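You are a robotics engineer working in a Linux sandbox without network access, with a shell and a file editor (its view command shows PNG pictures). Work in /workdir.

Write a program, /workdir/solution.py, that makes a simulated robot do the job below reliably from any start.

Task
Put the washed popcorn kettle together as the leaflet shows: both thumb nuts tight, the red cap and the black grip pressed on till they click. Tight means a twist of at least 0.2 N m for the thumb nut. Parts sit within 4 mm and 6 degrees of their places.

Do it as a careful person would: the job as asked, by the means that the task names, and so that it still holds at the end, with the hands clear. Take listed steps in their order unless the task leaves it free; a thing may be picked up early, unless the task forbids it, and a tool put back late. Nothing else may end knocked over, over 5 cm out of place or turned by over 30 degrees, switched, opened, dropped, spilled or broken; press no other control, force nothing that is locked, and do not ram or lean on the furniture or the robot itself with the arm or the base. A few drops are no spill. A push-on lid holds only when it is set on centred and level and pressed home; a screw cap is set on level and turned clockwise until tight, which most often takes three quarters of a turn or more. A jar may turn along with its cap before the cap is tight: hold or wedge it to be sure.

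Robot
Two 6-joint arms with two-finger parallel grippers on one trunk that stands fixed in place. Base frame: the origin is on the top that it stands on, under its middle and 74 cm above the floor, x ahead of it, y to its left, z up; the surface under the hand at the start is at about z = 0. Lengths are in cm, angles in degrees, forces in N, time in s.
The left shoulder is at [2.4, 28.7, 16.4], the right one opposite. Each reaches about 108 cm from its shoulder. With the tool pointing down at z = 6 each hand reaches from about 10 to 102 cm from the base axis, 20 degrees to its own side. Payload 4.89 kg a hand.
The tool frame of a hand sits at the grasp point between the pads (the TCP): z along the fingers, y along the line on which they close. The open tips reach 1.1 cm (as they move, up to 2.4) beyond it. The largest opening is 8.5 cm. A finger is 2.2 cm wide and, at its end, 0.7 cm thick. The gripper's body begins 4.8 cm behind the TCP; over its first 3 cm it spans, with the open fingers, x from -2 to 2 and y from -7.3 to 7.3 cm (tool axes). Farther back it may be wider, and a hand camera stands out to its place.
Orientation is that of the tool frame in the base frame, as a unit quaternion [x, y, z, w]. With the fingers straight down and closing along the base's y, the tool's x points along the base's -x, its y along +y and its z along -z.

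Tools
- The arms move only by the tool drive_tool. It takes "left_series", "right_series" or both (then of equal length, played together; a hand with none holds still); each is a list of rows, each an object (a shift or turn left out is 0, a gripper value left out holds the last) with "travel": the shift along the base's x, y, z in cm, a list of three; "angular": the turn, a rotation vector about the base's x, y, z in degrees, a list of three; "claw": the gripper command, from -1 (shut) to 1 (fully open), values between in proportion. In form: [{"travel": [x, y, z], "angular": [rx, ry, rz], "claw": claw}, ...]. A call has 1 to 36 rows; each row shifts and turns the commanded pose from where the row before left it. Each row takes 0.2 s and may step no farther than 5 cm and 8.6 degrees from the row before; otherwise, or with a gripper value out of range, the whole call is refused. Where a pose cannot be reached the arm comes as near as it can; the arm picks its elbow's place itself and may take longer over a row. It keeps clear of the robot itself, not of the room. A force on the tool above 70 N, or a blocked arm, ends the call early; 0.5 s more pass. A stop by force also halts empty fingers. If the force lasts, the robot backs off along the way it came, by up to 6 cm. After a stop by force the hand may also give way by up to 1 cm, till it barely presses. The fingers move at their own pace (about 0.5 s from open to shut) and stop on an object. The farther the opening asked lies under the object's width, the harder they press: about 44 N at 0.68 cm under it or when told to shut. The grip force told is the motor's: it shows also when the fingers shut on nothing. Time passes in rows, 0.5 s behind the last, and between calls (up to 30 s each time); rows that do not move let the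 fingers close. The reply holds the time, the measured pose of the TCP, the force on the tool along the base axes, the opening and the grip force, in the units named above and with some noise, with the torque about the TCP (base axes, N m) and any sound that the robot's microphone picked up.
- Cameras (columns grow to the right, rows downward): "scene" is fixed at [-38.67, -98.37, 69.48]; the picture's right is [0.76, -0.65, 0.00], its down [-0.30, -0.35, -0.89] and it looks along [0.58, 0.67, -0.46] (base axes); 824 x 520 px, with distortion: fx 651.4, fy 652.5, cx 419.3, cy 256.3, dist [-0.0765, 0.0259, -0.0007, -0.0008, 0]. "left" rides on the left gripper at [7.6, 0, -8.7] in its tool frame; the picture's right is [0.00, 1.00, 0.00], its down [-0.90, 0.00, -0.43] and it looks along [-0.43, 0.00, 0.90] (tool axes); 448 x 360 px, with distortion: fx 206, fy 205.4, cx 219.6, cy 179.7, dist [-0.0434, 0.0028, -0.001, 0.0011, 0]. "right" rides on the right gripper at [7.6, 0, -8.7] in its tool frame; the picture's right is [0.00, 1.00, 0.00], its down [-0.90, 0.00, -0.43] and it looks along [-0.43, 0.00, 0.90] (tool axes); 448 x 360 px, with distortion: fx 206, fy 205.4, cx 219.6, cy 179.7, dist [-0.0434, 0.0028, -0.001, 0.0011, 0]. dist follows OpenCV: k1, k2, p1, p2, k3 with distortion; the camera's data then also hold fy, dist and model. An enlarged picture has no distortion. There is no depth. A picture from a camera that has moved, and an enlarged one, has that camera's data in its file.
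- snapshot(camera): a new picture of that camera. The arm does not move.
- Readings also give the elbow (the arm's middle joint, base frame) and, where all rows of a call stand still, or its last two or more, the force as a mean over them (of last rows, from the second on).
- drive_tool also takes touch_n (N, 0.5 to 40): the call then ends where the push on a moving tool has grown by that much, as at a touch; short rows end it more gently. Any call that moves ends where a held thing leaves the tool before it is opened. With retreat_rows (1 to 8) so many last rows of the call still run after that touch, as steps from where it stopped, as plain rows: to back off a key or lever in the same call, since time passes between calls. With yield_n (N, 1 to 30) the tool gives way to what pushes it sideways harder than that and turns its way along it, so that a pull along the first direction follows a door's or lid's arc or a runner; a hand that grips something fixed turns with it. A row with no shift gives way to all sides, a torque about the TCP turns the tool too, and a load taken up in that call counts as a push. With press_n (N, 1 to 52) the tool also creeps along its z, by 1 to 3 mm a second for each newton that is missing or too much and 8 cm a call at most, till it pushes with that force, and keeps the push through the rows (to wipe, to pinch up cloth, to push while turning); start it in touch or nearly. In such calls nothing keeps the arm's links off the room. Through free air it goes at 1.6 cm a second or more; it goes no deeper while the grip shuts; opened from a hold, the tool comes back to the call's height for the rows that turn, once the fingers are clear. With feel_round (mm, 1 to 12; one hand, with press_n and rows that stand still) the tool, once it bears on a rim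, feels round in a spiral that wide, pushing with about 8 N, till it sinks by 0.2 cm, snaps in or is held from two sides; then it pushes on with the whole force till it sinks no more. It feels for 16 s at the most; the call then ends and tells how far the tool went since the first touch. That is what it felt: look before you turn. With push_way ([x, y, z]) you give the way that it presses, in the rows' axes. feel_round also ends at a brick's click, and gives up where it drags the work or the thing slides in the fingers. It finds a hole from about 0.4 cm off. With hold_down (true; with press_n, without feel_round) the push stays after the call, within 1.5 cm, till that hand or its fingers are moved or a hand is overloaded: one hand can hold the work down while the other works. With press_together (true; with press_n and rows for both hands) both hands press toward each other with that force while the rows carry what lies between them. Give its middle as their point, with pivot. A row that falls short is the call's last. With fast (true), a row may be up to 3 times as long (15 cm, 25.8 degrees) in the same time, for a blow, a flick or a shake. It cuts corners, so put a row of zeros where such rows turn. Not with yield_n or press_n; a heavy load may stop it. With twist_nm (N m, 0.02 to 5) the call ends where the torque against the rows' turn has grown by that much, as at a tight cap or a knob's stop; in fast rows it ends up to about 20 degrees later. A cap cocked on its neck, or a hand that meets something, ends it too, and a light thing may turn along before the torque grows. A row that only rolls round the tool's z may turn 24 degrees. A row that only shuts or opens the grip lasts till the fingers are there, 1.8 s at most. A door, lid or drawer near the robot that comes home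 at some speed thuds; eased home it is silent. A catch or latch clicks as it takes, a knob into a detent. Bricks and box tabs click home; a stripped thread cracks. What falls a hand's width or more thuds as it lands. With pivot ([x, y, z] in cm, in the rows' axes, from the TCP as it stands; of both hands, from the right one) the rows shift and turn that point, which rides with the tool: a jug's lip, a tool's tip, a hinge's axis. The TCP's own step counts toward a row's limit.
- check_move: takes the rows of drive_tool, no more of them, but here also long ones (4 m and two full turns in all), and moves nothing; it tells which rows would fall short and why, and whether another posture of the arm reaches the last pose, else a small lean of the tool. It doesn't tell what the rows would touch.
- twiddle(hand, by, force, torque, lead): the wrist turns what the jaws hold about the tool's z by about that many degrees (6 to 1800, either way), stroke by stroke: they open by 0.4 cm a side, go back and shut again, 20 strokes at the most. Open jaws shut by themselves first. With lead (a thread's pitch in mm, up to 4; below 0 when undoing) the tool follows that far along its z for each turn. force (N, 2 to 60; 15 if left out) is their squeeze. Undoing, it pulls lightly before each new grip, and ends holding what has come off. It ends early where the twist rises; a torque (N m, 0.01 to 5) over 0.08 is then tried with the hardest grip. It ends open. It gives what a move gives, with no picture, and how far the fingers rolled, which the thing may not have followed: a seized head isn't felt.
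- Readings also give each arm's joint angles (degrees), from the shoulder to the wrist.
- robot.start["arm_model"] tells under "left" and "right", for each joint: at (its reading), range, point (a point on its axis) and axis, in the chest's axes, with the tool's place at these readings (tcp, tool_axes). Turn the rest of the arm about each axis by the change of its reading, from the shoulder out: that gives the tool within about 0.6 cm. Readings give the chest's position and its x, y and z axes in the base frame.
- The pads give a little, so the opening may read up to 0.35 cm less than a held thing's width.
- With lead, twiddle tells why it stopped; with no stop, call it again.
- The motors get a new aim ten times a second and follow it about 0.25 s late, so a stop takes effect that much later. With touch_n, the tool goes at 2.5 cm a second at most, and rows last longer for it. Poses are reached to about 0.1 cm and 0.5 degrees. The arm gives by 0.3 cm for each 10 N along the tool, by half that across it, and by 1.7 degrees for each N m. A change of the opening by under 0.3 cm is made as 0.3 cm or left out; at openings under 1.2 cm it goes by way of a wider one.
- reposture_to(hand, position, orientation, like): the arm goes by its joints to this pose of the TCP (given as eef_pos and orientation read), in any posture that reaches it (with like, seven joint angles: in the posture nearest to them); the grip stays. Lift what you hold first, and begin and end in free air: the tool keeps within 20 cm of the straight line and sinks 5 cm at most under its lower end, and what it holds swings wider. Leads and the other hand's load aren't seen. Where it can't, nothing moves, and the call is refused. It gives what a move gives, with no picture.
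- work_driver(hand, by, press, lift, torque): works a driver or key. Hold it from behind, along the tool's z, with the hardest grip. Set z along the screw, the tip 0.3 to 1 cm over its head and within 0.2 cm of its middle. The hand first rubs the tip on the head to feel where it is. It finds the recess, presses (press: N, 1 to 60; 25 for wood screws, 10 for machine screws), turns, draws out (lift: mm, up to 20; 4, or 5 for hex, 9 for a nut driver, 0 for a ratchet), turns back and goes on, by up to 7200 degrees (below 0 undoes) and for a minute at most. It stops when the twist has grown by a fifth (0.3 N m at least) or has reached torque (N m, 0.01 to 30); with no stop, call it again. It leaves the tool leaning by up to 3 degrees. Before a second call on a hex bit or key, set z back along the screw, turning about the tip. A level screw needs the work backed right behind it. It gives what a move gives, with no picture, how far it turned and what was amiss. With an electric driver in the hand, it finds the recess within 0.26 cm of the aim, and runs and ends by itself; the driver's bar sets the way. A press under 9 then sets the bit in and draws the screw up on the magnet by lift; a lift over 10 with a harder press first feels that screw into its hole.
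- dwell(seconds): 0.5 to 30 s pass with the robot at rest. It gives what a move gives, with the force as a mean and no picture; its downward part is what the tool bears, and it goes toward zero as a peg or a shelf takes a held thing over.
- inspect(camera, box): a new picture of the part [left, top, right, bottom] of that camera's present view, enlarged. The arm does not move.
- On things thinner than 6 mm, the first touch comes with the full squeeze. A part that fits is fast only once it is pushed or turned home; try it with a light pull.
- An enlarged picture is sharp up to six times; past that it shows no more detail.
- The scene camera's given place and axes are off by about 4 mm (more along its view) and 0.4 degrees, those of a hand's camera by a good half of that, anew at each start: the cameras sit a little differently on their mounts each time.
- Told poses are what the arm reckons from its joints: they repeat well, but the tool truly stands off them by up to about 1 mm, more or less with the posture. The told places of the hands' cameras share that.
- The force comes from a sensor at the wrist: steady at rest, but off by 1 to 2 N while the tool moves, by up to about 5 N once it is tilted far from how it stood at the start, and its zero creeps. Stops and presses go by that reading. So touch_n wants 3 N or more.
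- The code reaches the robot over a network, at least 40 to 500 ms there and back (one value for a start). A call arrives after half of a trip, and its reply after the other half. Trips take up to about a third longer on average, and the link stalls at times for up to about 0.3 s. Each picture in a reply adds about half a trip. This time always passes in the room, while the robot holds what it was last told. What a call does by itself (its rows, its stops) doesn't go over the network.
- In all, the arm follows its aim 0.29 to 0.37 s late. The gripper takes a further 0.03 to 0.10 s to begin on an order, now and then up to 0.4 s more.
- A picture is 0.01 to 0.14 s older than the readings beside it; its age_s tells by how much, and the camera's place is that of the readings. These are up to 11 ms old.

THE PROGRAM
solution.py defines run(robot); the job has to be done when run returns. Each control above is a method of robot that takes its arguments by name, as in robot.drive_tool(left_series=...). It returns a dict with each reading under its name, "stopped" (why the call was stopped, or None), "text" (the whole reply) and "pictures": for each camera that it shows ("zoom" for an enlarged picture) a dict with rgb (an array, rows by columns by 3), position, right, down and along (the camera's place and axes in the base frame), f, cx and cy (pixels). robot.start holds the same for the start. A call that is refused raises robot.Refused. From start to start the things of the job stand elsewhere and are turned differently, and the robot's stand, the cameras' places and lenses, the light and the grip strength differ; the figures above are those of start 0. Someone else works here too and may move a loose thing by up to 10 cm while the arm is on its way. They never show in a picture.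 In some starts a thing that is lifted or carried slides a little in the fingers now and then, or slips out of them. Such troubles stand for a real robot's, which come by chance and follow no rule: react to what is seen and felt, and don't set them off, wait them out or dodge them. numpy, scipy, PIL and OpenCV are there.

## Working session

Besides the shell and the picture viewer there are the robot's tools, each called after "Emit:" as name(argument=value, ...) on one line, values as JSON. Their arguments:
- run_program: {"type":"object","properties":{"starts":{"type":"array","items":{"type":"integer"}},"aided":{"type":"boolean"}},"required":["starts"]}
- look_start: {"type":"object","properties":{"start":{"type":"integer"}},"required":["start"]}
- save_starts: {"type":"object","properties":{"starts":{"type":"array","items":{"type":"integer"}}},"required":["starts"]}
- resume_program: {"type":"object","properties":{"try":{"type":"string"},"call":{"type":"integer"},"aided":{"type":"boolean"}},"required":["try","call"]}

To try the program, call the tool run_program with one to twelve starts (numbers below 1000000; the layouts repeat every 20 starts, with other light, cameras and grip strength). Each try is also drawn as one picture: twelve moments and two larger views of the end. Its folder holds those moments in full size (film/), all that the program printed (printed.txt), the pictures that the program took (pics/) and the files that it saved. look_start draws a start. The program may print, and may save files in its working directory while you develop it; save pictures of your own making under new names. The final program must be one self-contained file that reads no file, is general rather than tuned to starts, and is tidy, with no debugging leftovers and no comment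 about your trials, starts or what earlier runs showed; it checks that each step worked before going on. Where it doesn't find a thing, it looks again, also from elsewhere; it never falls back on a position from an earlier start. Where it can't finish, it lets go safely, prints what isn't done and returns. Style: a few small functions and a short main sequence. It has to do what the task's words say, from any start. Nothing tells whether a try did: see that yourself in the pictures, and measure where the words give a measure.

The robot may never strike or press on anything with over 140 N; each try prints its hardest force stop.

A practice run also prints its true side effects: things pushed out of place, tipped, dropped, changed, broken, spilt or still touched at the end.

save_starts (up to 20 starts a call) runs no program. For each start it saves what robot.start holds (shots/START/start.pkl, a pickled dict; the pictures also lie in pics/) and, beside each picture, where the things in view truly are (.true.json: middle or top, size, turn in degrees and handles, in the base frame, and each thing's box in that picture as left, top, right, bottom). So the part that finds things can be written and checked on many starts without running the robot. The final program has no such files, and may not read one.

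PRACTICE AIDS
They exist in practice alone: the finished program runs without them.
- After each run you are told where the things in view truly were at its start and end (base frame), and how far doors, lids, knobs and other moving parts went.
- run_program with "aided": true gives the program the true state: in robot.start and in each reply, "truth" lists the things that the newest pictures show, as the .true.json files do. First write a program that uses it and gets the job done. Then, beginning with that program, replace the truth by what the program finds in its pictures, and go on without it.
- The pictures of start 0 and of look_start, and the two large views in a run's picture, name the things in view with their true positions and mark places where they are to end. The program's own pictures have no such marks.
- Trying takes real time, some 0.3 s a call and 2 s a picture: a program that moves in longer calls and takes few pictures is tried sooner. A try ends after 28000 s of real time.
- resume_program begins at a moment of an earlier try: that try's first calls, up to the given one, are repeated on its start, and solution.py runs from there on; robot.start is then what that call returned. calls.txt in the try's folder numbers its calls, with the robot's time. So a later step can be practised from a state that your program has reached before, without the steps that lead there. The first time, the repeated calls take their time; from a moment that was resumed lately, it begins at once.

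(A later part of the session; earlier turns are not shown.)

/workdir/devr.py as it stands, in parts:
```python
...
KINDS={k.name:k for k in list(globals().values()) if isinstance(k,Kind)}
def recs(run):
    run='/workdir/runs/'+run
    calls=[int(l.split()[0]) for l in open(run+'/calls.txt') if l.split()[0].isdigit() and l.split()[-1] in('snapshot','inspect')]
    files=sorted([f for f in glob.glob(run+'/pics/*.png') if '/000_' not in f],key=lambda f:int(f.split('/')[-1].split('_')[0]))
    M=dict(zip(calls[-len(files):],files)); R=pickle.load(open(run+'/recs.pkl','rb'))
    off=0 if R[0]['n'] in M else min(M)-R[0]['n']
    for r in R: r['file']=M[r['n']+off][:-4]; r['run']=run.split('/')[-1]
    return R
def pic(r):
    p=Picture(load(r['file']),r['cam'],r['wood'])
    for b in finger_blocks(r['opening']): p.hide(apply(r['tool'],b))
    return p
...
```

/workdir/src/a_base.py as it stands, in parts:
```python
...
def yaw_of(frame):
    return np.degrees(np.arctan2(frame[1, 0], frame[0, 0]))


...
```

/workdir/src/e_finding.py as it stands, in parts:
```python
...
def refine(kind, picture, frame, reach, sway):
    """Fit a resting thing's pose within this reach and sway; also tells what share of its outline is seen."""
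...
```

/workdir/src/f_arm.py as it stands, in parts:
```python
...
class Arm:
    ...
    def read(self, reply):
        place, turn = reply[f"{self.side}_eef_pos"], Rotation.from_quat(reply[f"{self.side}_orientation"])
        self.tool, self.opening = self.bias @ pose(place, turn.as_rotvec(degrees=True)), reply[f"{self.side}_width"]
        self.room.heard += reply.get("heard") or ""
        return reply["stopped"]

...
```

Emit:
run_program(starts=[73,74,75,76,77,78,79,80,86,90], aided=true)

```text
start 73: the program ran to its end; ended at 137 s after 114 calls; force stops 0; side effects: none; picture: runs/027_start73/film.png
truly, at the start (base frame, cm): inner pot middle [62.8, 13.2, 4.1], turned 111.0 degrees; stirrer middle [29.2, -31.1, 6.3], turned -75.0 degrees; crossbar middle [45.5, -34.0, 1.7], turned -90.0 degrees; spacer middle [37.9, -57.7, 0.8], turned -49.0 degrees; half lid middle [10.0, 17.2, 1.5], turned 79.0 degrees; spacer middle [27.5, -43.7, 0.8], turned -39.0 degrees; half lid middle [34.8, 16.9, 1.5], turned -57.0 degrees; shaft bush middle [14.0, -48.5, 0.7], turned 65.0 degrees; drive gear middle [41.7, 32.0, 0.8], turned 136.0 degrees; thumb nut middle [45.2, -54.5, 0.8], turned 155.0 degrees; shaft cap middle [21.4, -49.5, 0.9], turned -13.0 degrees; handle grip middle [20.3, 23.3, 1.3], turned -6.0 degrees; kettle shell middle [32.2, -7.0, 6.2], turned -90.0 degrees; pod stand leaflet middle [88.6, 22.0, 13.3], turned 90.0 degrees
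truly, at the end (base frame, cm): inner pot middle [62.8, 13.2, 4.1], turned 111.0 degrees; stirrer middle [29.2, -31.1, 6.3], turned -75.0 degrees; crossbar middle [45.5, -34.0, 1.7], turned -90.0 degrees; spacer middle [37.9, -57.7, 0.8], turned -49.0 degrees; half lid middle [10.0, 17.2, 1.5], turned 79.0 degrees; spacer middle [27.5, -43.7, 0.8], turned -39.0 degrees; half lid middle [34.8, 16.9, 1.5], turned -57.0 degrees; shaft bush middle [14.0, -48.5, 0.7], turned 65.0 degrees; drive gear middle [41.7, 32.0, 0.8], turned 136.0 degrees; thumb nut middle [12.3, -16.1, 0.8], turned -18.0 degrees; thumb nut middle [45.2, -54.5, 0.8], turned 155.0 degrees; shaft cap middle [21.4, -49.5, 0.9], turned -13.0 degrees; handle grip middle [20.3, 23.3, 1.3], turned -6.0 degrees
  7    8 edge 53.5
  7    8   >> find
 12   13    see r shell 0.77 at [35.45 -7.84  0.  ] yaw 106.1 tilt 0 n 663 d [-0.03 -0.23] 5.3 
 13   13    see r leaflet 0.82 at [ 62.62 -29.58   0.  ] yaw -7.1 tilt 0 n 120 d [ 0.05 -0.17] -2.1 true-c [ 2.9 -0.1  0.1] yaw -95.0 tilt 0
 13   13   >> find
 18   19    see r shell 0.88 at [35.2  -7.23  0.  ] yaw 3.5 tilt 0 n 727 d [-0.07  0.22] 5.9 true-c [-0.2  0.2  0. ] yaw -90.0 tilt 0
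 22   31   travel l [35. -7. 17.] lean 0 12s
 44   47   calib 0.79 [35.02 -7.02  0.01  0.    0.    2.72]
 44   47   ! calibrate Trouble the shell is not where it was seen
 44   47   >> find
 49   60   travel r [35. -7. 36.] lean 24 11s
 51   60    see r shell 0.86 at [35.17 -7.24  0.  ] yaw 3.5 tilt 0 n 727 d [-0.1   0.21] 5.8 true-c [-0.2  0.2  0. ] yaw -90.0 tilt 0
 55   73   travel l [35. -7. 17.] lean 0 12s
 77   88   calib 0.79 [35.02 -7.02  0.    0.    0.    2.45]
 77   88   ! calibrate Trouble the shell is not where it was seen
 77   88   >> find
 82  102   travel r [35. -7. 36.] lean 24 11s
 84  102    see r shell 0.86 at [35.19 -7.22  0.  ] yaw 3.5 tilt 0 n 727 d [-0.09  0.23] 5.9 true-c [-0.2  0.2  0. ] yaw -90.0 tilt 0
 88  114   travel l [35. -7. 17.] lean 0 12s
110  129   calib 0.79 [35.01 -7.03  0.    0.    0.    2.44]
110  129   ! calibrate Trouble the shell is not where it was seen
Stopped: the hands' cameras do not agree on the shell. Not done: inner pot, stirrer, spacer, spacer, crossbar, thumb nut, thumb nut, half lid, half lid, shaft bush, drive gear, black grip, red cap.
114  137 END real 151 cpu 8

start 74: the program ran to its end; ended at 148 s after 114 calls; force stops 0; side effects: none; picture: runs/027_start74/film.png
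truly, at the start (base frame, cm): inner pot middle [49.9, 8.7, 4.1], turned -83.0 degrees; stirrer middle [26.2, -31.2, 6.3], turned 87.0 degrees; crossbar middle [43.4, -32.9, 1.7], turned -89.0 degrees; half lid middle [10.3, 26.6, 1.5], turned -102.0 degrees; spacer middle [26.5, -53.3, 0.8], turned 118.0 degrees; half lid middle [23.5, 20.4, 1.5], turned -80.0 degrees; shaft bush middle [25.5, -44.9, 0.7], turned 0.0 degrees; drive gear middle [31.6, 36.1, 0.8], turned 98.0 degrees; thumb nut middle [32.6, -47.4, 0.8], turned 146.0 degrees; thumb nut middle [9.0, -14.5, 0.8], turned -143.0 degrees; shaft cap middle [31.2, -42.8, 0.9], turned 79.0 degrees; handle grip middle [48.2, 29.1, 1.3], turned 7.0 degrees; pod stand leaflet middle [83.6, 22.0, 13.3], turned 90.0 degrees
truly, at the end (base frame, cm): inner pot middle [49.9, 8.7, 4.1], turned -83.0 degrees; stirrer middle [26.2, -31.2, 6.3], turned 87.0 degrees; crossbar middle [43.4, -32.9, 1.7], turned -89.0 degrees; half lid middle [10.3, 26.6, 1.5], turned -102.0 degrees; spacer middle [26.5, -53.3, 0.8], turned 118.0 degrees; half lid middle [23.5, 20.4, 1.5], turned -80.0 degrees; shaft bush middle [25.5, -44.9, 0.7], turned 0.0 degrees; drive gear middle [31.6, 36.1, 0.8], turned 98.0 degrees; thumb nut middle [32.6, -47.4, 0.8], turned 146.0 degrees; thumb nut middle [9.0, -14.5, 0.8], turned -143.0 degrees; shaft cap middle [31.2, -42.8, 0.9], turned 79.0 degrees; handle grip middle [48.2, 29.1, 1.3], turned 7.0 degrees
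  7    8 edge 53.0
  7    8   >> find
 12   13    see r shell 0.85 at [30.4  -7.08 -0.  ] yaw 0.4 tilt 0 n 653 d [ 0.56 -0.39] -3.0 
 13   13    see r leaflet 0.81 at [ 59.75 -38.95   0.  ] yaw -5.6 tilt 0 n 120 d [0.67 0.65] -5.6 true-c [ 2.8 -1.2  0.1] yaw -92.0 tilt 0
 13   13   >> find
 18   20    see r shell 0.89 at [30.02 -6.74  0.  ] yaw 3.4 tilt 0 n 727 d [0.17 0.22] 5.8 true-c [-0.  -0.3  0. ] yaw -90.0 tilt 0
 22   33   travel l [30. -7. 17.] lean 0 13s
 44   50   calib 0.80 [29.98 -7.   -0.01  0.    0.    3.14]
 44   50   ! calibrate Trouble the shell is not where it was seen
 44   50   >> find
 49   65   travel r [30. -7. 36.] lean 24 12s
 51   65    see r shell 0.88 at [30.02 -6.72  0.  ] yaw 3.4 tilt 0 n 727 d [0.17 0.24] 5.7 true-c [-0.  -0.3  0. ] yaw -90.0 tilt 0
 55   78   travel l [30. -7. 17.] lean 0 14s
 77   94   calib 0.80 [29.98 -6.99 -0.01  0.    0.    3.07]
 77   94   ! calibrate Trouble the shell is not where it was seen
 77   94   >> find
 82  110   travel r [30. -7. 36.] lean 24 12s
 84  110    see r shell 0.88 at [30.03 -6.72  0.  ] yaw 3.3 tilt 0 n 727 d [0.18 0.24] 5.7 true-c [-0.1 -0.3  0. ] yaw -90.0 tilt 0
 88  123   travel l [30. -7. 17.] lean 0 14s
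110  140   calib 0.79 [29.99 -7.   -0.01  0.    0.    3.06]
110  140   ! calibrate Trouble the shell is not where it was seen
Stopped: the hands' cameras do not agree on the shell. Not done: inner pot, stirrer, spacer, spacer, crossbar, thumb nut, thumb nut, half lid, half lid, shaft bush, drive gear, black grip, red cap.
114  148 END real 165 cpu 8

start 75: the program ran to its end; ended at 145 s after 114 calls; force stops 0; side effects: none; picture: runs/027_start75/film.png
truly, at the start (base frame, cm): inner pot middle [51.5, 27.2, 4.1], turned -155.0 degrees; stirrer middle [30.6, -25.8, 6.3], turned -85.0 degrees; crossbar middle [47.0, -24.3, 1.7], turned -85.0 degrees; spacer middle [36.7, -47.6, 0.8], turned 105.0 degrees; half lid middle [24.0, 32.4, 1.5], turned 100.0 degrees; spacer middle [8.1, -6.5, 0.8], turned 89.0 degrees; half lid middle [10.2, 22.5, 1.5], turned -109.0 degrees; shaft bush middle [40.5, -36.8, 0.7], turned -31.0 degrees; drive gear middle [44.7, 43.6, 0.8], turned 93.0 degrees; thumb nut middle [15.2, -33.5, 0.8], turned -155.0 degrees; thumb nut middle [33.9, -38.3, 0.8], turned 34.0 degrees; shaft cap middle [5.8, -19.1, 0.9], turned 171.0 degrees; handle grip middle [27.6, 54.3, 1.3], turned -104.0 degrees; kettle leaflet middle [63.8, -26.7, 13.3], turned -90.0 degrees; wooden rest middle [47.0, -24.3, 0.7], turned -85.0 degrees; kettle shell middle [32.2, 3.0, 6.2], turned -90.0 degrees
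truly, at the end (base frame, cm): inner pot middle [51.5, 27.2, 4.1], turned -155.0 degrees; stirrer middle [30.6, -25.8, 6.3], turned -85.0 degrees; crossbar middle [47.0, -24.3, 1.7], turned -85.0 degrees; spacer middle [36.7, -47.6, 0.8], turned 105.0 degrees; half lid middle [24.0, 32.4, 1.5], turned 100.0 degrees; spacer middle [8.1, -6.5, 0.8], turned 89.0 degrees; half lid middle [10.2, 22.5, 1.5], turned -109.0 degrees; shaft bush middle [40.5, -36.8, 0.7], turned -31.0 degrees; drive gear middle [44.7, 43.6, 0.8], turned 93.0 degrees; thumb nut middle [15.2, -33.5, 0.8], turned -155.0 degrees; thumb nut middle [33.9, -38.3, 0.8], turned 34.0 degrees; shaft cap middle [5.8, -19.1, 0.9], turned 171.0 degrees; handle grip middle [27.6, 54.3, 1.3], turned -104.0 degrees
  7   12 edge 63.0
  7   12   >> find
 12   17    see r shell 0.73 at [35.28  2.5   0.  ] yaw 105.6 tilt 0 n 564 d [ 0.53 -0.31] 10.5 
 13   17    see r leaflet 0.83 at [ 63.96 -26.83   0.  ] yaw -0.1 tilt 0 n 120 d [-0.02  0.17] -0.1 true-c [3.3 0.1 0.1] yaw -90.0 tilt 0
 13   17   >> find
 18   23    see r shell 0.88 at [35.19  2.95  0.  ] yaw 3.6 tilt 0 n 727 d [-0.09  0.03] 5.9 true-c [-0.2  0.   0. ] yaw -90.0 tilt 0
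 22   35   travel l [35.  3. 17.] lean 0 12s
 44   49   calib 0.79 [35.01  3.02 -0.01  0.    0.    3.06]
 44   49   ! calibrate Trouble the shell is not where it was seen
 44   49   >> find
 49   66   travel r [35.  3. 36.] lean 24 15s
 51   66    see r shell 0.87 at [35.17  2.95  0.  ] yaw 3.5 tilt 0 n 727 d [-0.1   0.03] 5.9 true-c [-0.2  0.   0. ] yaw -90.0 tilt 0
 55   78   travel l [35.  3. 17.] lean 0 12s
 77   92   calib 0.79 [35.01  3.   -0.01  0.    0.    3.2 ]
 77   92   ! calibrate Trouble the shell is not where it was seen
 77   92   >> find
 82  109   travel r [35.  3. 36.] lean 24 15s
 84  109    see r shell 0.88 at [35.15  2.94  0.  ] yaw 3.5 tilt 0 n 727 d [-0.13  0.02] 5.9 true-c [-0.2  0.1  0. ] yaw -90.0 tilt 0
 88  121   travel l [35.  3. 17.] lean 0 12s
110  135   calib 0.79 [35.02  3.03 -0.01  0.    0.    3.11]
110  135   ! calibrate Trouble the shell is not where it was seen
Stopped: the hands' cameras do not agree on the shell. Not done: inner pot, stirrer, spacer, spacer, crossbar, thumb nut, thumb nut, half lid, half lid, shaft bush, drive gear, black grip, red cap.
114  145 END real 156 cpu 8

start 76: the program ran to its end; ended at 146 s after 114 calls; force stops 0; side effects: none; picture: runs/027_start76/film.png
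truly, at the start (base frame, cm): inner pot middle [50.9, 29.6, 4.1], turned -98.0 degrees; stirrer middle [31.1, -22.8, 6.3], turned 64.0 degrees; crossbar middle [45.5, -24.0, 1.7], turned -90.0 degrees; half lid middle [9.4, 15.3, 1.5], turned 35.0 degrees; spacer middle [42.6, -39.6, 0.8], turned 40.0 degrees; half lid middle [32.3, 26.3, 1.5], turned -84.0 degrees; shaft bush middle [36.4, -41.4, 0.7], turned 170.0 degrees; drive gear middle [22.7, 44.7, 0.8], turned -16.0 degrees; thumb nut middle [50.6, -42.3, 0.8], turned 136.0 degrees; thumb nut middle [49.7, -49.5, 0.8], turned 130.0 degrees; handle grip middle [32.3, 40.7, 1.3], turned 165.0 degrees; kettle leaflet middle [64.2, -25.0, 13.3], turned -88.0 degrees; kettle shell middle [32.2, 3.0, 6.2], turned -90.0 degrees; pod stand leaflet middle [88.6, 32.0, 13.3], turned 90.0 degrees; wooden rest middle [45.5, -24.0, 0.7], turned -90.0 degrees
truly, at the end (base frame, cm): inner pot middle [50.9, 29.6, 4.1], turned -98.0 degrees; stirrer middle [31.1, -22.8, 6.3], turned 64.0 degrees; crossbar middle [45.5, -24.0, 1.7], turned -90.0 degrees; half lid middle [9.4, 15.3, 1.5], turned 35.0 degrees; spacer middle [42.6, -39.6, 0.8], turned 40.0 degrees; half lid middle [32.3, 26.3, 1.5], turned -84.0 degrees; shaft bush middle [36.4, -41.4, 0.7], turned 170.0 degrees; drive gear middle [22.7, 44.7, 0.8], turned -16.0 degrees; thumb nut middle [50.6, -42.3, 0.8], turned 136.0 degrees; thumb nut middle [49.7, -49.5, 0.8], turned 130.0 degrees; handle grip middle [32.3, 40.7, 1.3], turned 165.0 degrees
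  7   11 edge 62.5
  7   11   >> find
 12   16    see r shell 0.88 at [35.26  3.1   0.  ] yaw -139.5 tilt 0 n 484 d [0.55 3.1 ] 6.1 
 13   16    see r leaflet 0.85 at [ 64.29 -24.94   0.  ] yaw 1.0 tilt 0 n 120 d [-0.39 -0.04] 1.0 true-c [3.4 0.  0.1] yaw -88.0 tilt 0
 13   16   >> find
 18   22    see r shell 0.87 at [35.09  3.07  0.  ] yaw -3.6 tilt 0 n 727 d [-0.18  0.15] -1.2 true-c [-0.1 -0.1  0. ] yaw -90.0 tilt 0
 22   35   travel l [35.  3. 17.] lean 0 12s
 44   49   calib 0.80 [35.01  3.   -0.01  0.    0.   -3.21]
 44   49   ! calibrate Trouble the shell is not where it was seen
 44   49   >> find
 49   66   travel r [35.  3. 36.] lean 24 15s
 51   66    see r shell 0.88 at [35.1   3.07  0.  ] yaw -3.6 tilt 0 n 727 d [-0.17  0.15] -1.2 true-c [-0.1 -0.1  0. ] yaw -90.0 tilt 0
 55   78   travel l [35.  3. 17.] lean 0 12s
 77   93   calib 0.79 [35.03  3.   -0.01  0.    0.   -3.11]
 77   93   ! calibrate Trouble the shell is not where it was seen
 77   93   >> find
 82  109   travel r [35.  3. 36.] lean 24 15s
 84  109    see r shell 0.87 at [35.12  3.07  0.  ] yaw -3.6 tilt 0 n 727 d [-0.15  0.15] -1.2 true-c [-0.1 -0.1  0. ] yaw -90.0 tilt 0
 88  122   travel l [35.  3. 17.] lean 0 12s
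110  136   calib 0.81 [35.03  3.   -0.01  0.    0.   -3.09]
110  136   ! calibrate Trouble the shell is not where it was seen
Stopped: the hands' cameras do not agree on the shell. Not done: inner pot, stirrer, spacer, spacer, crossbar, thumb nut, thumb nut, half lid, half lid, shaft bush, drive gear, black grip, red cap.
114  146 END real 156 cpu 8

start 77: the program ran to its end; ended at 210 s after 165 calls; force stops 0; side effects: none; picture: runs/027_start77/film.png
truly, at the start (base frame, cm): inner pot middle [47.6, 31.3, 4.1], turned -13.0 degrees; stirrer middle [26.1, -20.1, 6.3], turned -33.0 degrees; crossbar middle [45.5, -24.0, 1.7], turned -90.0 degrees; spacer middle [38.8, -25.7, 0.8], turned -179.0 degrees; half lid middle [8.3, 17.5, 1.5], turned 159.0 degrees; spacer middle [37.4, -40.3, 0.8], turned -51.0 degrees; half lid middle [30.4, 28.1, 1.5], turned -69.0 degrees; shaft bush middle [8.1, -0.1, 0.7], turned 141.0 degrees; drive gear middle [18.7, 41.7, 0.8], turned 81.0 degrees; thumb nut middle [27.4, -38.2, 0.8], turned -137.0 degrees; shaft cap middle [32.9, -39.4, 0.9], turned -31.0 degrees; handle grip middle [37.2, 52.1, 1.3], turned -86.0 degrees; kettle leaflet middle [63.9, -24.0, 13.3], turned -90.0 degrees; wooden rest middle [45.5, -24.0, 0.7], turned -90.0 degrees; kettle shell middle [32.2, 3.0, 6.2], turned -90.0 degrees; decaf pod carton middle [85.5, -19.0, 5.0], turned 95.0 degrees
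truly, at the end (base frame, cm): inner pot middle [47.6, 31.3, 4.1], turned -13.0 degrees; stirrer middle [26.1, -20.1, 6.3], turned -33.0 degrees; crossbar middle [45.5, -24.0, 1.7], turned -90.0 degrees; spacer middle [38.8, -25.7, 0.8], turned -179.0 degrees; half lid middle [8.3, 17.5, 1.5], turned 159.0 degrees; spacer middle [37.4, -40.3, 0.8], turned -51.0 degrees; half lid middle [30.4, 28.1, 1.5], turned -69.0 degrees; shaft bush middle [8.1, -0.1, 0.7], turned 141.0 degrees; drive gear middle [18.7, 41.7, 0.8], turned 81.0 degrees; thumb nut middle [27.4, -38.2, 0.8], turned -137.0 degrees; thumb nut middle [4.0, -31.1, 0.8], turned -85.0 degrees; shaft cap middle [32.9, -39.4, 0.9], turned -31.0 degrees; handle grip middle [37.2, 52.1, 1.3], turned -86.0 degrees
  7   11 edge 63.0
  7   11   >> find
 12   16    see r shell 0.72 at [35.47  2.45  0.  ] yaw 101.8 tilt 0 n 572 d [ 0.22 -0.36] 6.8 
 13   16    see r leaflet 0.83 at [ 64.21 -24.13   0.  ] yaw -1.8 tilt 0 n 120 d [ 0.23 -0.63] -1.8 true-c [3.2 0.  0.1] yaw -90.0 tilt 0
 13   16   >> find
 18   22    see r shell 0.89 at [35.12  3.19  0.  ] yaw 3.3 tilt 0 n 727 d [-0.16  0.27] 5.7 true-c [-0.1 -0.2  0. ] yaw -90.0 tilt 0
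 22   34   travel l [35.  3. 17.] lean 0 12s
 44   49   calib 0.82 [34.99  3.    0.    0.    0.    1.61]
 44   49   ! calibrate Trouble the shell is not where it was seen
 44   49   >> find
 49   65   travel r [35.  3. 36.] lean 24 15s
 51   65    see r shell 0.89 at [35.11  3.18  0.  ] yaw 3.2 tilt 0 n 727 d [-0.17  0.26] 5.6 true-c [-0.1 -0.2  0. ] yaw -90.0 tilt 0
 55   78   travel l [35.  3. 17.] lean 0 12s
 77   92   calib 0.84 [34.99  3.    0.01  0.    0.    1.65]
 77   92   mount left [ 0.21 -0.18  0.09 -0.95 -0.62 -0.62] 0.9983
 81  108   travel r [35.  3. 17.] lean 0 16s
103  127   calib 0.80 [35.07  3.07 -0.01  0.    0.    2.86]
103  127   ! calibrate Trouble the shell is not where it was seen
103  127   >> find
107  138   travel r [35.  3. 36.] lean 24 9s
109  138    see r shell 0.89 at [35.1   3.19  0.  ] yaw 3.3 tilt 0 n 727 d [-0.17  0.27] 5.7 true-c [-0.1 -0.2  0. ] yaw -90.0 tilt 0
113  150   travel l [35.  3. 17.] lean 0 12s
135  165   calib 0.83 [35.    3.    0.    0.    0.    1.85]
135  165   mount left [ 0.31 -0.02  0.21 -0.62 -0.8  -1.08] 0.9934
139  181   travel r [35.  3. 17.] lean 0 16s
161  200   calib 0.80 [35.07  3.07 -0.01  0.    0.    2.89]
161  200   ! calibrate Trouble the shell is not where it was seen
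Stopped: the hands' cameras do not agree on the shell. Not done: inner pot, stirrer, spacer, spacer, crossbar, thumb nut, thumb nut, half lid, half lid, shaft bush, drive gear, black grip, red cap.
165  210 END real 225 cpu 11

start 78: the program ran to its end; ended at 169 s after 114 calls; force stops 0; side effects: none; picture: runs/027_start78/film.png
truly, at the start (base frame, cm): inner pot middle [48.9, 24.6, 4.1], turned -2.0 degrees; stirrer middle [24.1, -23.3, 6.3], turned 81.0 degrees; crossbar middle [46.9, -25.1, 1.7], turned -83.0 degrees; spacer middle [37.5, -21.6, 0.8], turned -114.0 degrees; half lid middle [14.9, 23.4, 1.5], turned -175.0 degrees; spacer middle [38.8, -15.8, 0.8], turned 163.0 degrees; half lid middle [30.3, 26.3, 1.5], turned -105.0 degrees; shaft bush middle [37.2, -41.1, 0.7], turned -92.0 degrees; thumb nut middle [38.4, -45.7, 0.8], turned -12.0 degrees; thumb nut middle [25.9, -36.9, 0.8], turned 147.0 degrees; handle grip middle [47.0, 50.3, 1.3], turned -72.0 degrees; kettle leaflet middle [63.0, -25.4, 13.3], turned -89.0 degrees; wooden rest middle [46.9, -25.1, 0.7], turned -83.0 degrees; pod stand leaflet middle [88.6, 32.0, 13.3], turned 90.0 degrees; kettle shell middle [32.2, 3.0, 6.2], turned -90.0 degrees; decaf pod carton middle [85.5, -19.0, 5.0], turned 95.0 degrees
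truly, at the end (base frame, cm): inner pot middle [48.9, 24.6, 4.1], turned -2.0 degrees; stirrer middle [24.1, -23.3, 6.3], turned 81.0 degrees; crossbar middle [46.9, -25.1, 1.7], turned -83.0 degrees; spacer middle [37.5, -21.6, 0.8], turned -114.0 degrees; half lid middle [14.9, 23.4, 1.5], turned -175.0 degrees; spacer middle [38.8, -15.8, 0.8], turned 163.0 degrees; half lid middle [30.3, 26.3, 1.5], turned -105.0 degrees; shaft bush middle [37.2, -41.1, 0.7], turned -92.0 degrees; drive gear middle [18.7, 45.2, 0.8], turned -45.0 degrees; thumb nut middle [38.4, -45.7, 0.8], turned -12.0 degrees; thumb nut middle [25.9, -36.9, 0.8], turned 147.0 degrees; shaft cap middle [6.4, -30.3, 0.9], turned -63.0 degrees; handle grip middle [47.0, 50.3, 1.3], turned -72.0 degrees
  7   12 edge 63.0
  7   12   >> find
 12   17    see r shell 0.72 at [34.84  3.42  0.  ] yaw 85.7 tilt 0 n 603 d [ 0.58 -0.38] -9.3 
 13   17    see r leaflet 0.83 at [ 62.87 -25.1    0.  ] yaw 0.5 tilt 0 n 120 d [-0.41 -0.2 ] 0.5 true-c [ 3.6 -0.3  0.1] yaw -89.0 tilt 0
 13   17   >> find
 18   25    see r shell 0.90 at [34.94  3.38  0.  ] yaw 3.4 tilt 0 n 727 d [ 0.16 -0.03] 5.8 true-c [ 0.  -0.4  0. ] yaw -90.0 tilt 0
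 22   38   travel l [35.  3. 17.] lean 0 13s
 44   56   calib 0.81 [35.02  3.    0.    0.    0.    3.06]
 44   56   ! calibrate Trouble the shell is not where it was seen
 44   56   >> find
 49   75   travel r [35.  3. 36.] lean 24 15s
 51   75    see r shell 0.90 at [34.96  3.41  0.  ] yaw 3.5 tilt 0 n 727 d [0.18 0.  ] 5.8 true-c [ 0.  -0.4  0. ] yaw -90.0 tilt 0
 55   88   travel l [35.  3. 17.] lean 0 13s
 77  107   calib 0.81 [35.    3.    0.    0.    0.    3.17]
 77  107   ! calibrate Trouble the shell is not where it was seen
 77  107   >> find
 82  125   travel r [35.  3. 36.] lean 24 16s
 84  125    see r shell 0.89 at [34.94  3.39  0.  ] yaw 3.5 tilt 0 n 727 d [ 0.16 -0.02] 5.8 true-c [ 0.  -0.4  0. ] yaw -90.0 tilt 0
 88  139   travel l [35.  3. 17.] lean 0 14s
110  157   calib 0.81 [35.01  3.01  0.01  0.    0.    3.01]
110  157   ! calibrate Trouble the shell is not where it was seen
Stopped: the hands' cameras do not agree on the shell. Not done: inner pot, stirrer, spacer, spacer, crossbar, thumb nut, thumb nut, half lid, half lid, shaft bush, drive gear, black grip, red cap.
112  167   travel l [42. 36. 46.] lean 0 10s
114  168 END real 169 cpu 8

start 79: the program ran to its end; ended at 1268 s after 570 calls; force stops 0; side effects: none; picture: runs/027_start79/film.png
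truly, at the start (base frame, cm): inner pot middle [58.2, 18.6, 4.1], turned 31.0 degrees; stirrer middle [26.3, -26.2, 6.3], turned -95.0 degrees; crossbar middle [46.1, -30.4, 1.7], turned -91.0 degrees; spacer middle [10.3, -20.7, 0.8], turned 175.0 degrees; half lid middle [19.6, 20.2, 1.5], turned 94.0 degrees; spacer middle [15.1, -7.5, 0.8], turned 76.0 degrees; half lid middle [36.8, 22.9, 1.5], turned -90.0 degrees; shaft bush middle [25.6, -41.8, 0.7], turned -40.0 degrees; thumb nut middle [31.6, -40.5, 0.8], turned -121.0 degrees; thumb nut middle [42.0, -45.5, 0.8], turned -107.0 degrees; shaft cap middle [21.2, -41.2, 0.9], turned 58.0 degrees; handle grip middle [37.1, 38.9, 1.3], turned -88.0 degrees; kettle leaflet middle [63.6, -34.2, 13.3], turned -90.0 degrees; pod stand leaflet middle [88.6, 27.0, 13.3], turned 90.0 degrees; wooden rest middle [46.1, -30.4, 0.7], turned -91.0 degrees; decaf pod carton middle [85.5, -24.0, 5.0], turned 95.0 degrees
truly, at the end (base frame, cm): inner pot middle [35.0, -2.0, 6.3], turned -14.0 degrees; stirrer middle [35.0, -1.9, 8.8], turned -91.0 degrees; crossbar middle [35.0, -2.0, 10.8], turned 89.0 degrees; spacer middle [34.9, -12.4, 9.8], turned 70.0 degrees; half lid middle [30.1, -2.0, 11.2], turned -91.0 degrees; spacer middle [35.0, 8.3, 9.8], turned 99.0 degrees; half lid middle [39.9, -2.1, 11.2], turned 89.0 degrees; shaft bush middle [35.0, -1.9, 11.8], turned -86.0 degrees; drive gear middle [35.0, -1.9, 13.3], turned -1.0 degrees; thumb nut middle [34.9, -12.4, 11.8], turned 125.0 degrees; thumb nut middle [35.0, 8.4, 11.8], turned -85.0 degrees; shaft cap middle [35.0, -1.9, 15.0], turned -33.0 degrees; handle grip middle [22.0, -2.0, 10.3], turned 60.0 degrees
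 yaw 60.0 tilt 0
492 1132     sink 1.03 [22.06 -1.91 16.35] F [0.4, -0.7, 1.4] calls 2
493 1135   press 16 [22.07, -1.96, 16.33] [0.0, 0.6, 15.5] [0.13, -0.02, -0.01]
494 1137   press 20 [22.1, -1.94, 16.32] [-0.3, 0.1, 20.2] [0.12, 0.01, -0.01]
495 1140   press 24 [22.14, -1.94, 16.3] [-1.3, 0.9, 25.2] [0.19, 0.03, -0.01]
496 1142   HEARD snap
496 1142   press 28 [22.09, -1.91, 16.19] [-2.2, 1.3, 27.5] [0.16, 0.07, 0.01]
497 1146   press_home black grip True
497 1146 ===== red cap [ 21.3 -41.2] real 1618
501 1152    see l shaft 0.98 at [35.02 -1.93  2.5 ] yaw -1.2 tilt 0 n 109 d [0.04 0.01] -0.1 
506 1164   travel r [ 24. -38.   9.] lean 30 10s
507 1164    see r red cap 0.96 at [ 21.25 -41.19   0.  ] yaw -0.5 tilt 0 n 76 d [-0.04  0.05] -0.0 true-c [-0.1 -0.   0.1] yaw 58.0 tilt 0
507 1164    see r red cap 0.96 at [ 21.25 -41.19   0.  ] yaw -0.5 tilt 0 n 76 d [-0.04  0.05] -0.0 true-c [-0.1 -0.   0.1] yaw 58.0 tilt 0
507 1164    see r red cap 0.48 at [ 21.73 -40.55   1.  ] yaw 53.1 tilt 90 n 69 d [-0.42  0.7 ] 53.6 
507 1164    see r red cap 0.50 at [ 21.27 -41.17   1.7 ] yaw 179.5 tilt 180 n 76 d [-0.03  0.06] 0.0 
515 1176    shut 1.00 w 1.96 [-0.03  0.    0.    0.    0.   -0.  ]
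515 1176    free 1.00 w 1.96 [-0.01 -0.01  0.05 -0.22  0.09 -0.  ]
516 1178   took right lean 30/30 hold [-0.69 -0.02  3.07] w 1.96
519 1184    free 1.00 w 1.96 [-0.04 -0.01 -0.01  0.07 -0.01 -0.  ]
519 1184   firm  w 1.96
526 1195     sink 0.38 [35.74 -2.54 17.88] F [0.7, 0.1, 1.3] calls 2
533 1205     sink 0.36 [35.64 -2.65 17.86] F [0.9, 0.5, 0.6] calls 2
538 1212     sink 0.45 [35.83 -2.61 17.95] F [0.4, -0.6, 0.5] calls 2
542 1217     sink 0.39 [35.66 -2.55 17.89] F [0.6, -0.7, 0.8] calls 2
548 1226     sink -0.00 [35.63 -2.72 17.5 ] F [0.2, 0.3, 1.1] calls 1
548 1226   thread 0.85 hop [-0.06 -0.1   0.  ]
550 1229     sink 0.61 [35.67 -2.71 17.26] F [0.3, 1.0, 2.1] calls 2
550 1229   lower True part-seat [-0.03 -0.1   0.01]
553 1232    see r red cap 0.97 at [35.04 -2.   14.25] yaw -1.2 tilt 0 n 76 d [ 0.02 -0.07] -0.0 true-c [-0.  0.  0.] yaw -33.0 tilt 0
562 1248     sink 0.95 [35.09 -2.   18.32] F [0.2, -0.2, 1.5] calls 2
563 1251   press 16 [35.12, -2.0, 18.29] [-1.8, -0.5, 15.1] [0.06, 0.03, 0.04]
564 1253   press 20 [35.09, -2.0, 18.26] [-1.6, -0.3, 19.9] [-0.01, 0.06, 0.04]
565 1256   HEARD snap
565 1256   press 24 [35.08, -1.96, 18.18] [-3.5, -0.9, 24.6] [-0.04, 0.09, 0.03]
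566 1259   press_home red cap True
The kettle is put together.
570 1268 END real 1813 cpu 42

start 80: the program ran to its end; ended at 254 s after 193 calls; force stops 0; side effects: none; picture: runs/027_start80/film.png
truly, at the start (base frame, cm): inner pot middle [54.0, 12.7, 4.1], turned -177.0 degrees; stirrer middle [29.0, -25.0, 6.3], turned -65.0 degrees; crossbar middle [46.3, -32.7, 1.7], turned -91.0 degrees; spacer middle [34.2, -45.7, 0.8], turned 179.0 degrees; half lid middle [21.1, 32.3, 1.5], turned -81.0 degrees; spacer middle [17.4, -18.5, 0.8], turned 4.0 degrees; half lid middle [36.2, 25.0, 1.5], turned -83.0 degrees; shaft bush middle [36.5, -39.2, 0.7], turned 169.0 degrees; drive gear middle [35.5, 45.9, 0.8], turned 143.0 degrees; thumb nut middle [26.9, -37.7, 0.8], turned -99.0 degrees; shaft cap middle [28.6, -46.0, 0.9], turned 119.0 degrees; handle grip middle [15.3, 5.6, 1.3], turned 49.0 degrees; kettle leaflet middle [62.4, -26.1, 13.3], turned -92.0 degrees; wooden rest middle [46.3, -32.7, 0.7], turned -91.0 degrees; kettle shell middle [32.2, -2.0, 6.2], turned -90.0 degrees; pod stand leaflet middle [88.6, 27.0, 13.3], turned 90.0 degrees
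truly, at the end (base frame, cm): inner pot middle [54.0, 12.7, 4.1], turned -177.0 degrees; stirrer middle [29.0, -25.0, 6.3], turned -65.0 degrees; crossbar middle [46.3, -32.7, 1.7], turned -91.0 degrees; spacer middle [34.2, -45.7, 0.8], turned 179.0 degrees; half lid middle [21.1, 32.3, 1.5], turned -81.0 degrees; spacer middle [17.4, -18.5, 0.8], turned 4.0 degrees; half lid middle [36.2, 25.0, 1.5], turned -83.0 degrees; shaft bush middle [36.5, -39.2, 0.7], turned 169.0 degrees; drive gear middle [35.5, 45.9, 0.8], turned 143.0 degrees; thumb nut middle [26.9, -37.7, 0.8], turned -99.0 degrees; thumb nut middle [9.9, -32.0, 0.8], turned -21.0 degrees; shaft cap middle [28.6, -46.0, 0.9], turned 119.0 degrees; handle grip middle [15.3, 5.6, 1.3], turned 49.0 degrees
  7   11 edge 58.5
  7   11   >> find
 12   16    see r shell 0.87 at [35.71 -2.51  0.  ] yaw -2.0 tilt 0 n 578 d [-0.55  0.22] -5.3 
 13   16    see r leaflet 0.82 at [ 63.09 -26.1    0.  ] yaw -4.9 tilt 0 n 120 d [ 0.53 -1.6 ] 0.1 true-c [ 2.8 -0.3  0.1] yaw -92.0 tilt 0
 13   16   >> find
 18   22    see r shell 0.89 at [35.24 -1.73  0.  ] yaw 3.1 tilt 0 n 727 d [-0.04  0.29] 5.5 true-c [-0.3 -0.3  0. ] yaw -90.0 tilt 0
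 22   35   travel l [35. -2. 17.] lean 0 13s
 44   50   calib 0.86 [35.03 -2.    0.01  0.    0.    1.21]
 44   50   mount left [ 0.01 -0.14  0.44 -0.2  -0.35 -0.59] 1.0040
 47   61   travel l [42. 36. 46.] lean 0 11s
 49   68   travel r [35. -2. 17.] lean 0 18s
 71   88   calib 0.78 [35.09 -1.96 -0.02  0.    0.    2.54]
 71   88   ! calibrate Trouble the shell is not where it was seen
 71   88   >> find
 75  100   travel r [35. -2. 36.] lean 24 9s
 77  100    see r shell 0.87 at [35.2  -1.71  0.  ] yaw 3.0 tilt 0 n 727 d [-0.07  0.31] 5.4 true-c [-0.2 -0.3  0. ] yaw -90.0 tilt 0
 81  113   travel l [35. -2. 17.] lean 0 13s
103  128   calib 0.91 [35.02 -2.01  0.01  0.    0.    1.09]
103  128   mount left [-0.2  -0.16  0.62 -0.23  0.14 -0.67] 0.9974
106  139   travel l [42. 36. 46.] lean 0 11s
108  146   travel r [35. -2. 17.] lean 0 18s
130  166   calib 0.78 [35.09 -1.97 -0.01  0.    0.    2.37]
130  166   ! calibrate Trouble the shell is not where it was seen
130  166   >> find
134  178   travel r [35. -2. 36.] lean 24 9s
136  178    see r shell 0.88 at [35.2  -1.73  0.  ] yaw 3.1 tilt 0 n 727 d [-0.07  0.3 ] 5.4 true-c [-0.2 -0.3  0. ] yaw -90.0 tilt 0
140  190   travel l [35. -2. 17.] lean 0 13s
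162  206   calib 0.96 [35.02 -2.01 -0.    0.    0.    1.17]
162  206   mount left [-0.35 -0.18  0.65 -0.3   0.5  -0.79] 0.9964
165  217   travel l [42. 36. 46.] lean 0 11s
167  224   travel r [35. -2. 17.] lean 0 18s
185  244   travel r [35. -2. 17.] lean 0 9s
189  244   calib 0.79 [35.09 -1.96 -0.02  0.    0.    2.42]
189  244   ! calibrate Trouble the shell is not where it was seen
Stopped: the hands' cameras do not agree on the shell. Not done: inner pot, stirrer, spacer, spacer, crossbar, thumb nut, thumb nut, half lid, half lid, shaft bush, drive gear, black grip, red cap.
193  254 END real 261 cpu 13

start 86: the program ran to its end; ended at 1326 s after 586 calls; force stops 0; side effects: none; picture: runs/027_start86/film.png
truly, at the start (base frame, cm): inner pot middle [61.8, 17.5, 4.1], turned 23.0 degrees; stirrer middle [26.0, -34.1, 6.3], turned 100.0 degrees; crossbar middle [43.9, -36.0, 1.7], turned -82.0 degrees; spacer middle [37.8, -46.7, 0.8], turned -157.0 degrees; spacer middle [50.5, -50.3, 0.8], turned 14.0 degrees; half lid middle [41.5, 20.1, 1.5], turned -64.0 degrees; shaft bush middle [18.2, -48.7, 0.7], turned -83.0 degrees; drive gear middle [35.2, 35.5, 0.8], turned -50.0 degrees; thumb nut middle [55.1, -7.6, 0.8], turned 10.0 degrees; thumb nut middle [27.3, -49.0, 0.8], turned 21.0 degrees; shaft cap middle [38.3, -52.1, 0.9], turned 164.0 degrees; handle grip middle [25.3, 33.0, 1.3], turned 69.0 degrees; kettle leaflet middle [64.3, -38.5, 13.3], turned -89.0 degrees; wooden rest middle [43.9, -36.0, 0.7], turned -82.0 degrees; kettle shell middle [32.2, -7.0, 6.2], turned -90.0 degrees; pod stand leaflet middle [88.6, 22.0, 13.3], turned 90.0 degrees
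truly, at the end (base frame, cm): inner pot middle [34.9, -7.1, 6.3], turned -22.0 degrees; stirrer middle [34.9, -7.1, 8.8], turned 1.0 degrees; crossbar middle [34.9, -7.1, 10.8], turned 89.0 degrees; spacer middle [34.9, -17.5, 9.8], turned 67.0 degrees; half lid middle [29.9, -7.1, 11.2], turned -91.0 degrees; half lid middle [39.8, -7.1, 11.2], turned 90.0 degrees; drive gear middle [34.9, -7.1, 13.3], turned 1.0 degrees; thumb nut middle [34.9, -17.5, 11.8], turned 3.0 degrees; thumb nut middle [35.0, 3.3, 11.8], turned -45.0 degrees; shaft cap middle [34.9, -7.1, 15.0], turned 90.0 degrees; handle grip middle [21.9, -7.0, 10.3], turned 60.0 degrees
 sink -0.08 [22.68 -5.86 14.62] F [-1.3, -0.3, 0.6] calls 2
522 1202   thread 2.13 hop [0. 0. 0.]
524 1206     sink 0.64 [22.7  -5.83 13.31] F [-1.2, -0.5, 1.8] calls 2
524 1206   lower True part-seat [0.02 0.03 0.04]
527 1210    see l black grip 0.89 at [21.93 -7.17  6.9 ] yaw 0.3 tilt 0 n 175 d [ 0.   -0.06] -0.0 true-c [0.1 0.2 0. ] yaw 60.0 tilt 0
536 1226     sink 1.01 [21.9  -7.16 16.34] F [-1.1, -1.0, 1.8] calls 2
537 1229   press 16 [21.9, -7.13, 16.32] [-2.7, 1.4, 15.9] [0.27, -0.06, 0.02]
538 1231   press 20 [21.92, -7.13, 16.31] [-3.6, 1.5, 20.5] [0.29, -0.03, 0.02]
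539 1234   press 24 [21.92, -7.13, 16.3] [-4.0, 1.9, 25.4] [0.34, -0.02, 0.02]
540 1236   HEARD snap
540 1236   press 28 [21.87, -7.14, 16.2] [-4.3, 5.5, 27.8] [0.34, 0.02, -0.01]
541 1240   press_home black grip True
541 1240 ===== red cap [ 38.3 -52.3] real 1738
545 1246    see l shaft 0.95 at [34.84 -7.15  2.5 ] yaw 1.1 tilt 0 n 109 d [-0.09 -0.05] -1.1 
550 1258   travel r [ 40. -51.  10.] lean 15 9s
551 1258    see r red cap 0.99 at [ 38.29 -52.19   0.  ] yaw -0.5 tilt 0 n 76 d [-0.01  0.06] -0.0 true-c [0.  0.1 0.1] yaw 164.0 tilt 0
551 1258    see r red cap 0.99 at [ 38.29 -52.19   0.  ] yaw -0.5 tilt 0 n 76 d [-0.01  0.06] -0.0 true-c [0.  0.1 0.1] yaw 164.0 tilt 0
551 1258    see r red cap 0.40 at [ 37.61 -51.81   1.  ] yaw 154.6 tilt 90 n 70 d [-1.55  0.45] 155.1 
551 1258    see r red cap 0.51 at [ 38.26 -52.2    1.7 ] yaw 179.5 tilt 180 n 76 d [-0.05  0.05] 0.0 true-c [0.  0.1 0. ] yaw 164.0 tilt 0
559 1271    shut 0.99 w 2.0 [ 0.05 -0.03  0.    0.    0.   -0.  ]
559 1271    free 0.99 w 2.0 [ 0.    0.    0.    0.15 -0.16  0.  ]
560 1273   took right lean 14/14 hold [-0.34 -0.01  2.89] w 2.0
563 1279    free 0.99 w 2.0 [ 0.05  0.   -0.01  0.07 -0.16 -0.  ]
563 1279   firm  w 2.0
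568 1288     sink 0.04 [35.13 -7.48 17.42] F [-0.2, -0.9, -0.2] calls 1
568 1288   thread 0.85 hop [0. 0. 0.]
570 1292     sink 0.57 [35.13 -7.47 17.1 ] F [-0.1, -0.2, 1.2] calls 2
570 1292   lower True part-seat [ 0.02 -0.04 -0.03]
573 1295    see r red cap 1.00 at [34.87 -7.2  14.25] yaw 1.1 tilt 0 n 96 d [ 0.03 -0.05] 0.0 true-c [0.  0.1 0. ] yaw 90.0 tilt 0
579 1308     sink 0.95 [34.88 -7.17 18.32] F [0.1, -0.4, 1.5] calls 2
580 1311   press 16 [34.92, -7.19, 18.28] [-0.4, 0.1, 15.5] [0.03, 0.09, 0.0]
581 1314   HEARD snap
581 1314   press 20 [34.9, -7.16, 18.17] [-2.3, -1.1, 20.0] [0.06, 0.02, -0.01]
582 1316   press_home red cap True
The kettle is put together.
586 1326 END real 1863 cpu 46

start 90: the program ran to its end; ended at 161 s after 114 calls; force stops 0; side effects: none; picture: runs/027_start90/film.png
truly, at the start (base frame, cm): inner pot middle [55.3, 20.6, 4.1], turned 62.0 degrees; stirrer middle [29.6, -30.8, 6.3], turned -75.0 degrees; crossbar middle [46.5, -32.4, 1.7], turned -74.0 degrees; spacer middle [16.8, -24.4, 0.8], turned 92.0 degrees; half lid middle [10.3, 11.9, 1.5], turned 168.0 degrees; spacer middle [9.8, -31.4, 0.8], turned 27.0 degrees; half lid middle [29.6, 15.2, 1.5], turned -62.0 degrees; shaft bush middle [42.6, -60.9, 0.7], turned 167.0 degrees; drive gear middle [24.6, 35.0, 0.8], turned 49.0 degrees; thumb nut middle [26.6, -56.9, 0.8], turned -151.0 degrees; thumb nut middle [42.8, -51.6, 0.8], turned 98.0 degrees; handle grip middle [38.2, 28.4, 1.3], turned -150.0 degrees
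truly, at the end (base frame, cm): inner pot middle [55.3, 20.6, 4.1], turned 62.0 degrees; stirrer middle [29.6, -30.8, 6.3], turned -75.0 degrees; crossbar middle [46.5, -32.4, 1.7], turned -74.0 degrees; spacer middle [16.8, -24.4, 0.8], turned 92.0 degrees; half lid middle [10.3, 11.9, 1.5], turned 168.0 degrees; spacer middle [9.8, -31.4, 0.8], turned 27.0 degrees; half lid middle [29.6, 15.2, 1.5], turned -62.0 degrees; shaft bush middle [42.6, -60.9, 0.7], turned 167.0 degrees; drive gear middle [24.6, 35.0, 0.8], turned 49.0 degrees; thumb nut middle [26.6, -56.9, 0.8], turned -151.0 degrees; thumb nut middle [42.8, -51.6, 0.8], turned 98.0 degrees; shaft cap middle [17.4, -42.8, 0.9], turned 82.0 degrees; handle grip middle [38.2, 28.4, 1.3], turned -150.0 degrees
  7    9 edge 53.0
  7    9   >> find
 12   15    see r shell 0.82 at [35.12 -7.72  0.  ] yaw -1.2 tilt 0 n 662 d [ 0.34 -0.54] -4.5 
 13   15    see r leaflet 0.77 at [ 64.5  -33.41   0.  ] yaw -3.4 tilt 0 n 120 d [ 0.52 -0.11] -3.4 true-c [ 3.2 -0.1  0.1] yaw -91.0 tilt 0
 13   15   >> find
 18   22    see r shell 0.88 at [34.88 -7.2   0.  ] yaw 3.4 tilt 0 n 727 d [0.1  0.26] 5.8 true-c [0.1 0.2 0. ] yaw -90.0 tilt 0
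 22   36   travel l [35. -7. 17.] lean 0 13s
 44   55   calib 0.81 [35.  -7.   0.   0.   0.   3.2]
 44   55   ! calibrate Trouble the shell is not where it was seen
 44   55   >> find
 49   71   travel r [35. -7. 36.] lean 24 12s
 51   71    see r shell 0.88 at [34.89 -7.19  0.  ] yaw 3.3 tilt 0 n 727 d [0.11 0.26] 5.7 true-c [0.1 0.2 0. ] yaw -90.0 tilt 0
 55   84   travel l [35. -7. 17.] lean 0 14s
 77  103   calib 0.80 [35.   -7.01  0.    0.    0.    2.94]
 77  103   ! calibrate Trouble the shell is not where it was seen
 77  103   >> find
 82  119   travel r [35. -7. 36.] lean 24 12s
 84  119    see r shell 0.87 at [34.87 -7.18  0.  ] yaw 3.3 tilt 0 n 727 d [0.09 0.28] 5.7 true-c [0.1 0.2 0. ] yaw -90.0 tilt 0
 88  133   travel l [35. -7. 17.] lean 0 14s
110  152   calib 0.80 [35.01 -7.01  0.    0.    0.    2.96]
110  152   ! calibrate Trouble the shell is not where it was seen
Stopped: the hands' cameras do not agree on the shell. Not done: inner pot, stirrer, spacer, spacer, crossbar, thumb nut, thumb nut, half lid, half lid, shaft bush, drive gear, black grip, red cap.
114  161 END real 170 cpu 8
```

```bash
cd /workdir && cat > /tmp/cmp2.py <<'E'
exec(open('/workdir/devr.py').read())
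for run in sorted(glob.glob('runs/02[457]_start*')):
    out=[]
    R=[r for r in recs(run[5:]) if r['tag']=='refine' and r['reach']>1.15 and r['kind'] in ('shell','leaflet')][:3]
    for r in R:
        k=KINDS[r['kind']]
        p=pic(r); f,found=refine(k,p,r['start'],np.ptp(k.cloud)/6.5,180); f2,found2=refine(k,p,f,.6,45)
        out.append('%s %.2f y%.1f > %.2f y%.1f'%(k.name[:5],found,yaw_of(f),found2,yaw_of(f2)))
    print(run[5:],' | '.join(out))
E
python3 /tmp/cmp2.py
```

```text
024_start63 shell 0.78 y107.5 > 0.76 y110.8 | leafl 0.88 y-5.7 > 0.83 y-5.4
024_start64 shell 0.90 y-0.2 > 0.90 y-0.2 | leafl 0.81 y-0.3 > 0.81 y-0.3
024_start65 shell 0.93 y0.0 > 0.93 y0.0 | leafl 0.82 y-1.0 > 0.81 y-0.9
024_start66 shell 0.90 y-0.2 > 0.91 y-0.2 | leafl 0.77 y0.5 > 0.74 y0.7
024_start67 shell 0.77 y106.9 > 0.75 y111.1 | leafl 0.87 y0.9 > 0.86 y0.9
024_start68 shell 0.77 y107.0 > 0.76 y115.9 | leafl 0.83 y1.8 > 0.82 y2.0
025_start69 shell 0.73 y104.6 > 0.75 y109.0 | leafl 0.85 y-0.3 > 0.84 y-0.2 | shell 0.90 y3.3 > 1.00 y-0.0
025_start70 shell 0.90 y0.3 > 0.90 y0.3 | leafl 0.81 y-2.0 > 0.80 y-1.2 | shell 0.88 y3.6 > 0.97 y0.2
025_start71 shell 0.70 y101.1 > 0.76 y107.5 | leafl 0.86 y7.5 > 0.84 y8.1 | shell 0.97 y0.3 > 0.97 y0.3
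025_start72 shell 0.87 y-139.5 > 0.87 y-139.5 | shell 0.30 y128.6 > 0.32 y128.3 | leafl 0.81 y-2.9 > 0.84 y-3.0
027_start73 shell 0.77 y106.1 > 0.77 y101.3 | leafl 0.82 y-7.1 > 0.81 y-7.0 | shell 0.88 y3.5 > 0.88 y-3.3
027_start74 shell 0.85 y0.4 > 0.84 y0.2 | leafl 0.81 y-5.6 > 0.78 y-5.0 | shell 0.89 y3.4 > 0.87 y-3.5
027_start75 shell 0.73 y105.6 > 0.77 y107.2 | leafl 0.83 y-0.1 > 0.79 y0.2 | shell 0.88 y3.6 > 0.95 y0.1
027_start76 shell 0.88 y-139.5 > 0.88 y-139.5 | leafl 0.85 y1.0 > 0.85 y1.1 | shell 0.87 y-3.6 > 0.94 y-0.1
027_start77 shell 0.72 y101.8 > 0.74 y110.9 | leafl 0.83 y-1.8 > 0.82 y-1.7 | shell 0.89 y3.3 > 0.89 y3.3
027_start78 shell 0.72 y85.7 > 0.73 y73.1 | leafl 0.83 y0.5 > 0.82 y0.6 | shell 0.90 y3.4 > 1.00 y0.0
027_start79 shell 0.91 y0.1 > 0.91 y0.1 | leafl 0.81 y-0.3 > 0.82 y-0.5 | shell 0.95 y0.1 > 0.95 y0.1
027_start80 shell 0.87 y-2.0 > 0.87 y-2.0 | leafl 0.82 y-4.9 > 0.78 y-3.0 | shell 0.89 y3.1 > 0.89 y3.2
027_start86 shell 0.90 y0.3 > 0.90 y0.3 | leafl 0.73 y1.3 > 0.73 y1.3 | shell 0.98 y0.2 > 0.98 y0.2
027_start90 shell 0.82 y-1.2 > 0.82 y-1.2 | leafl 0.77 y-3.4 > 0.77 y-3.5 | shell 0.88 y3.4 > 0.88 y3.4
```

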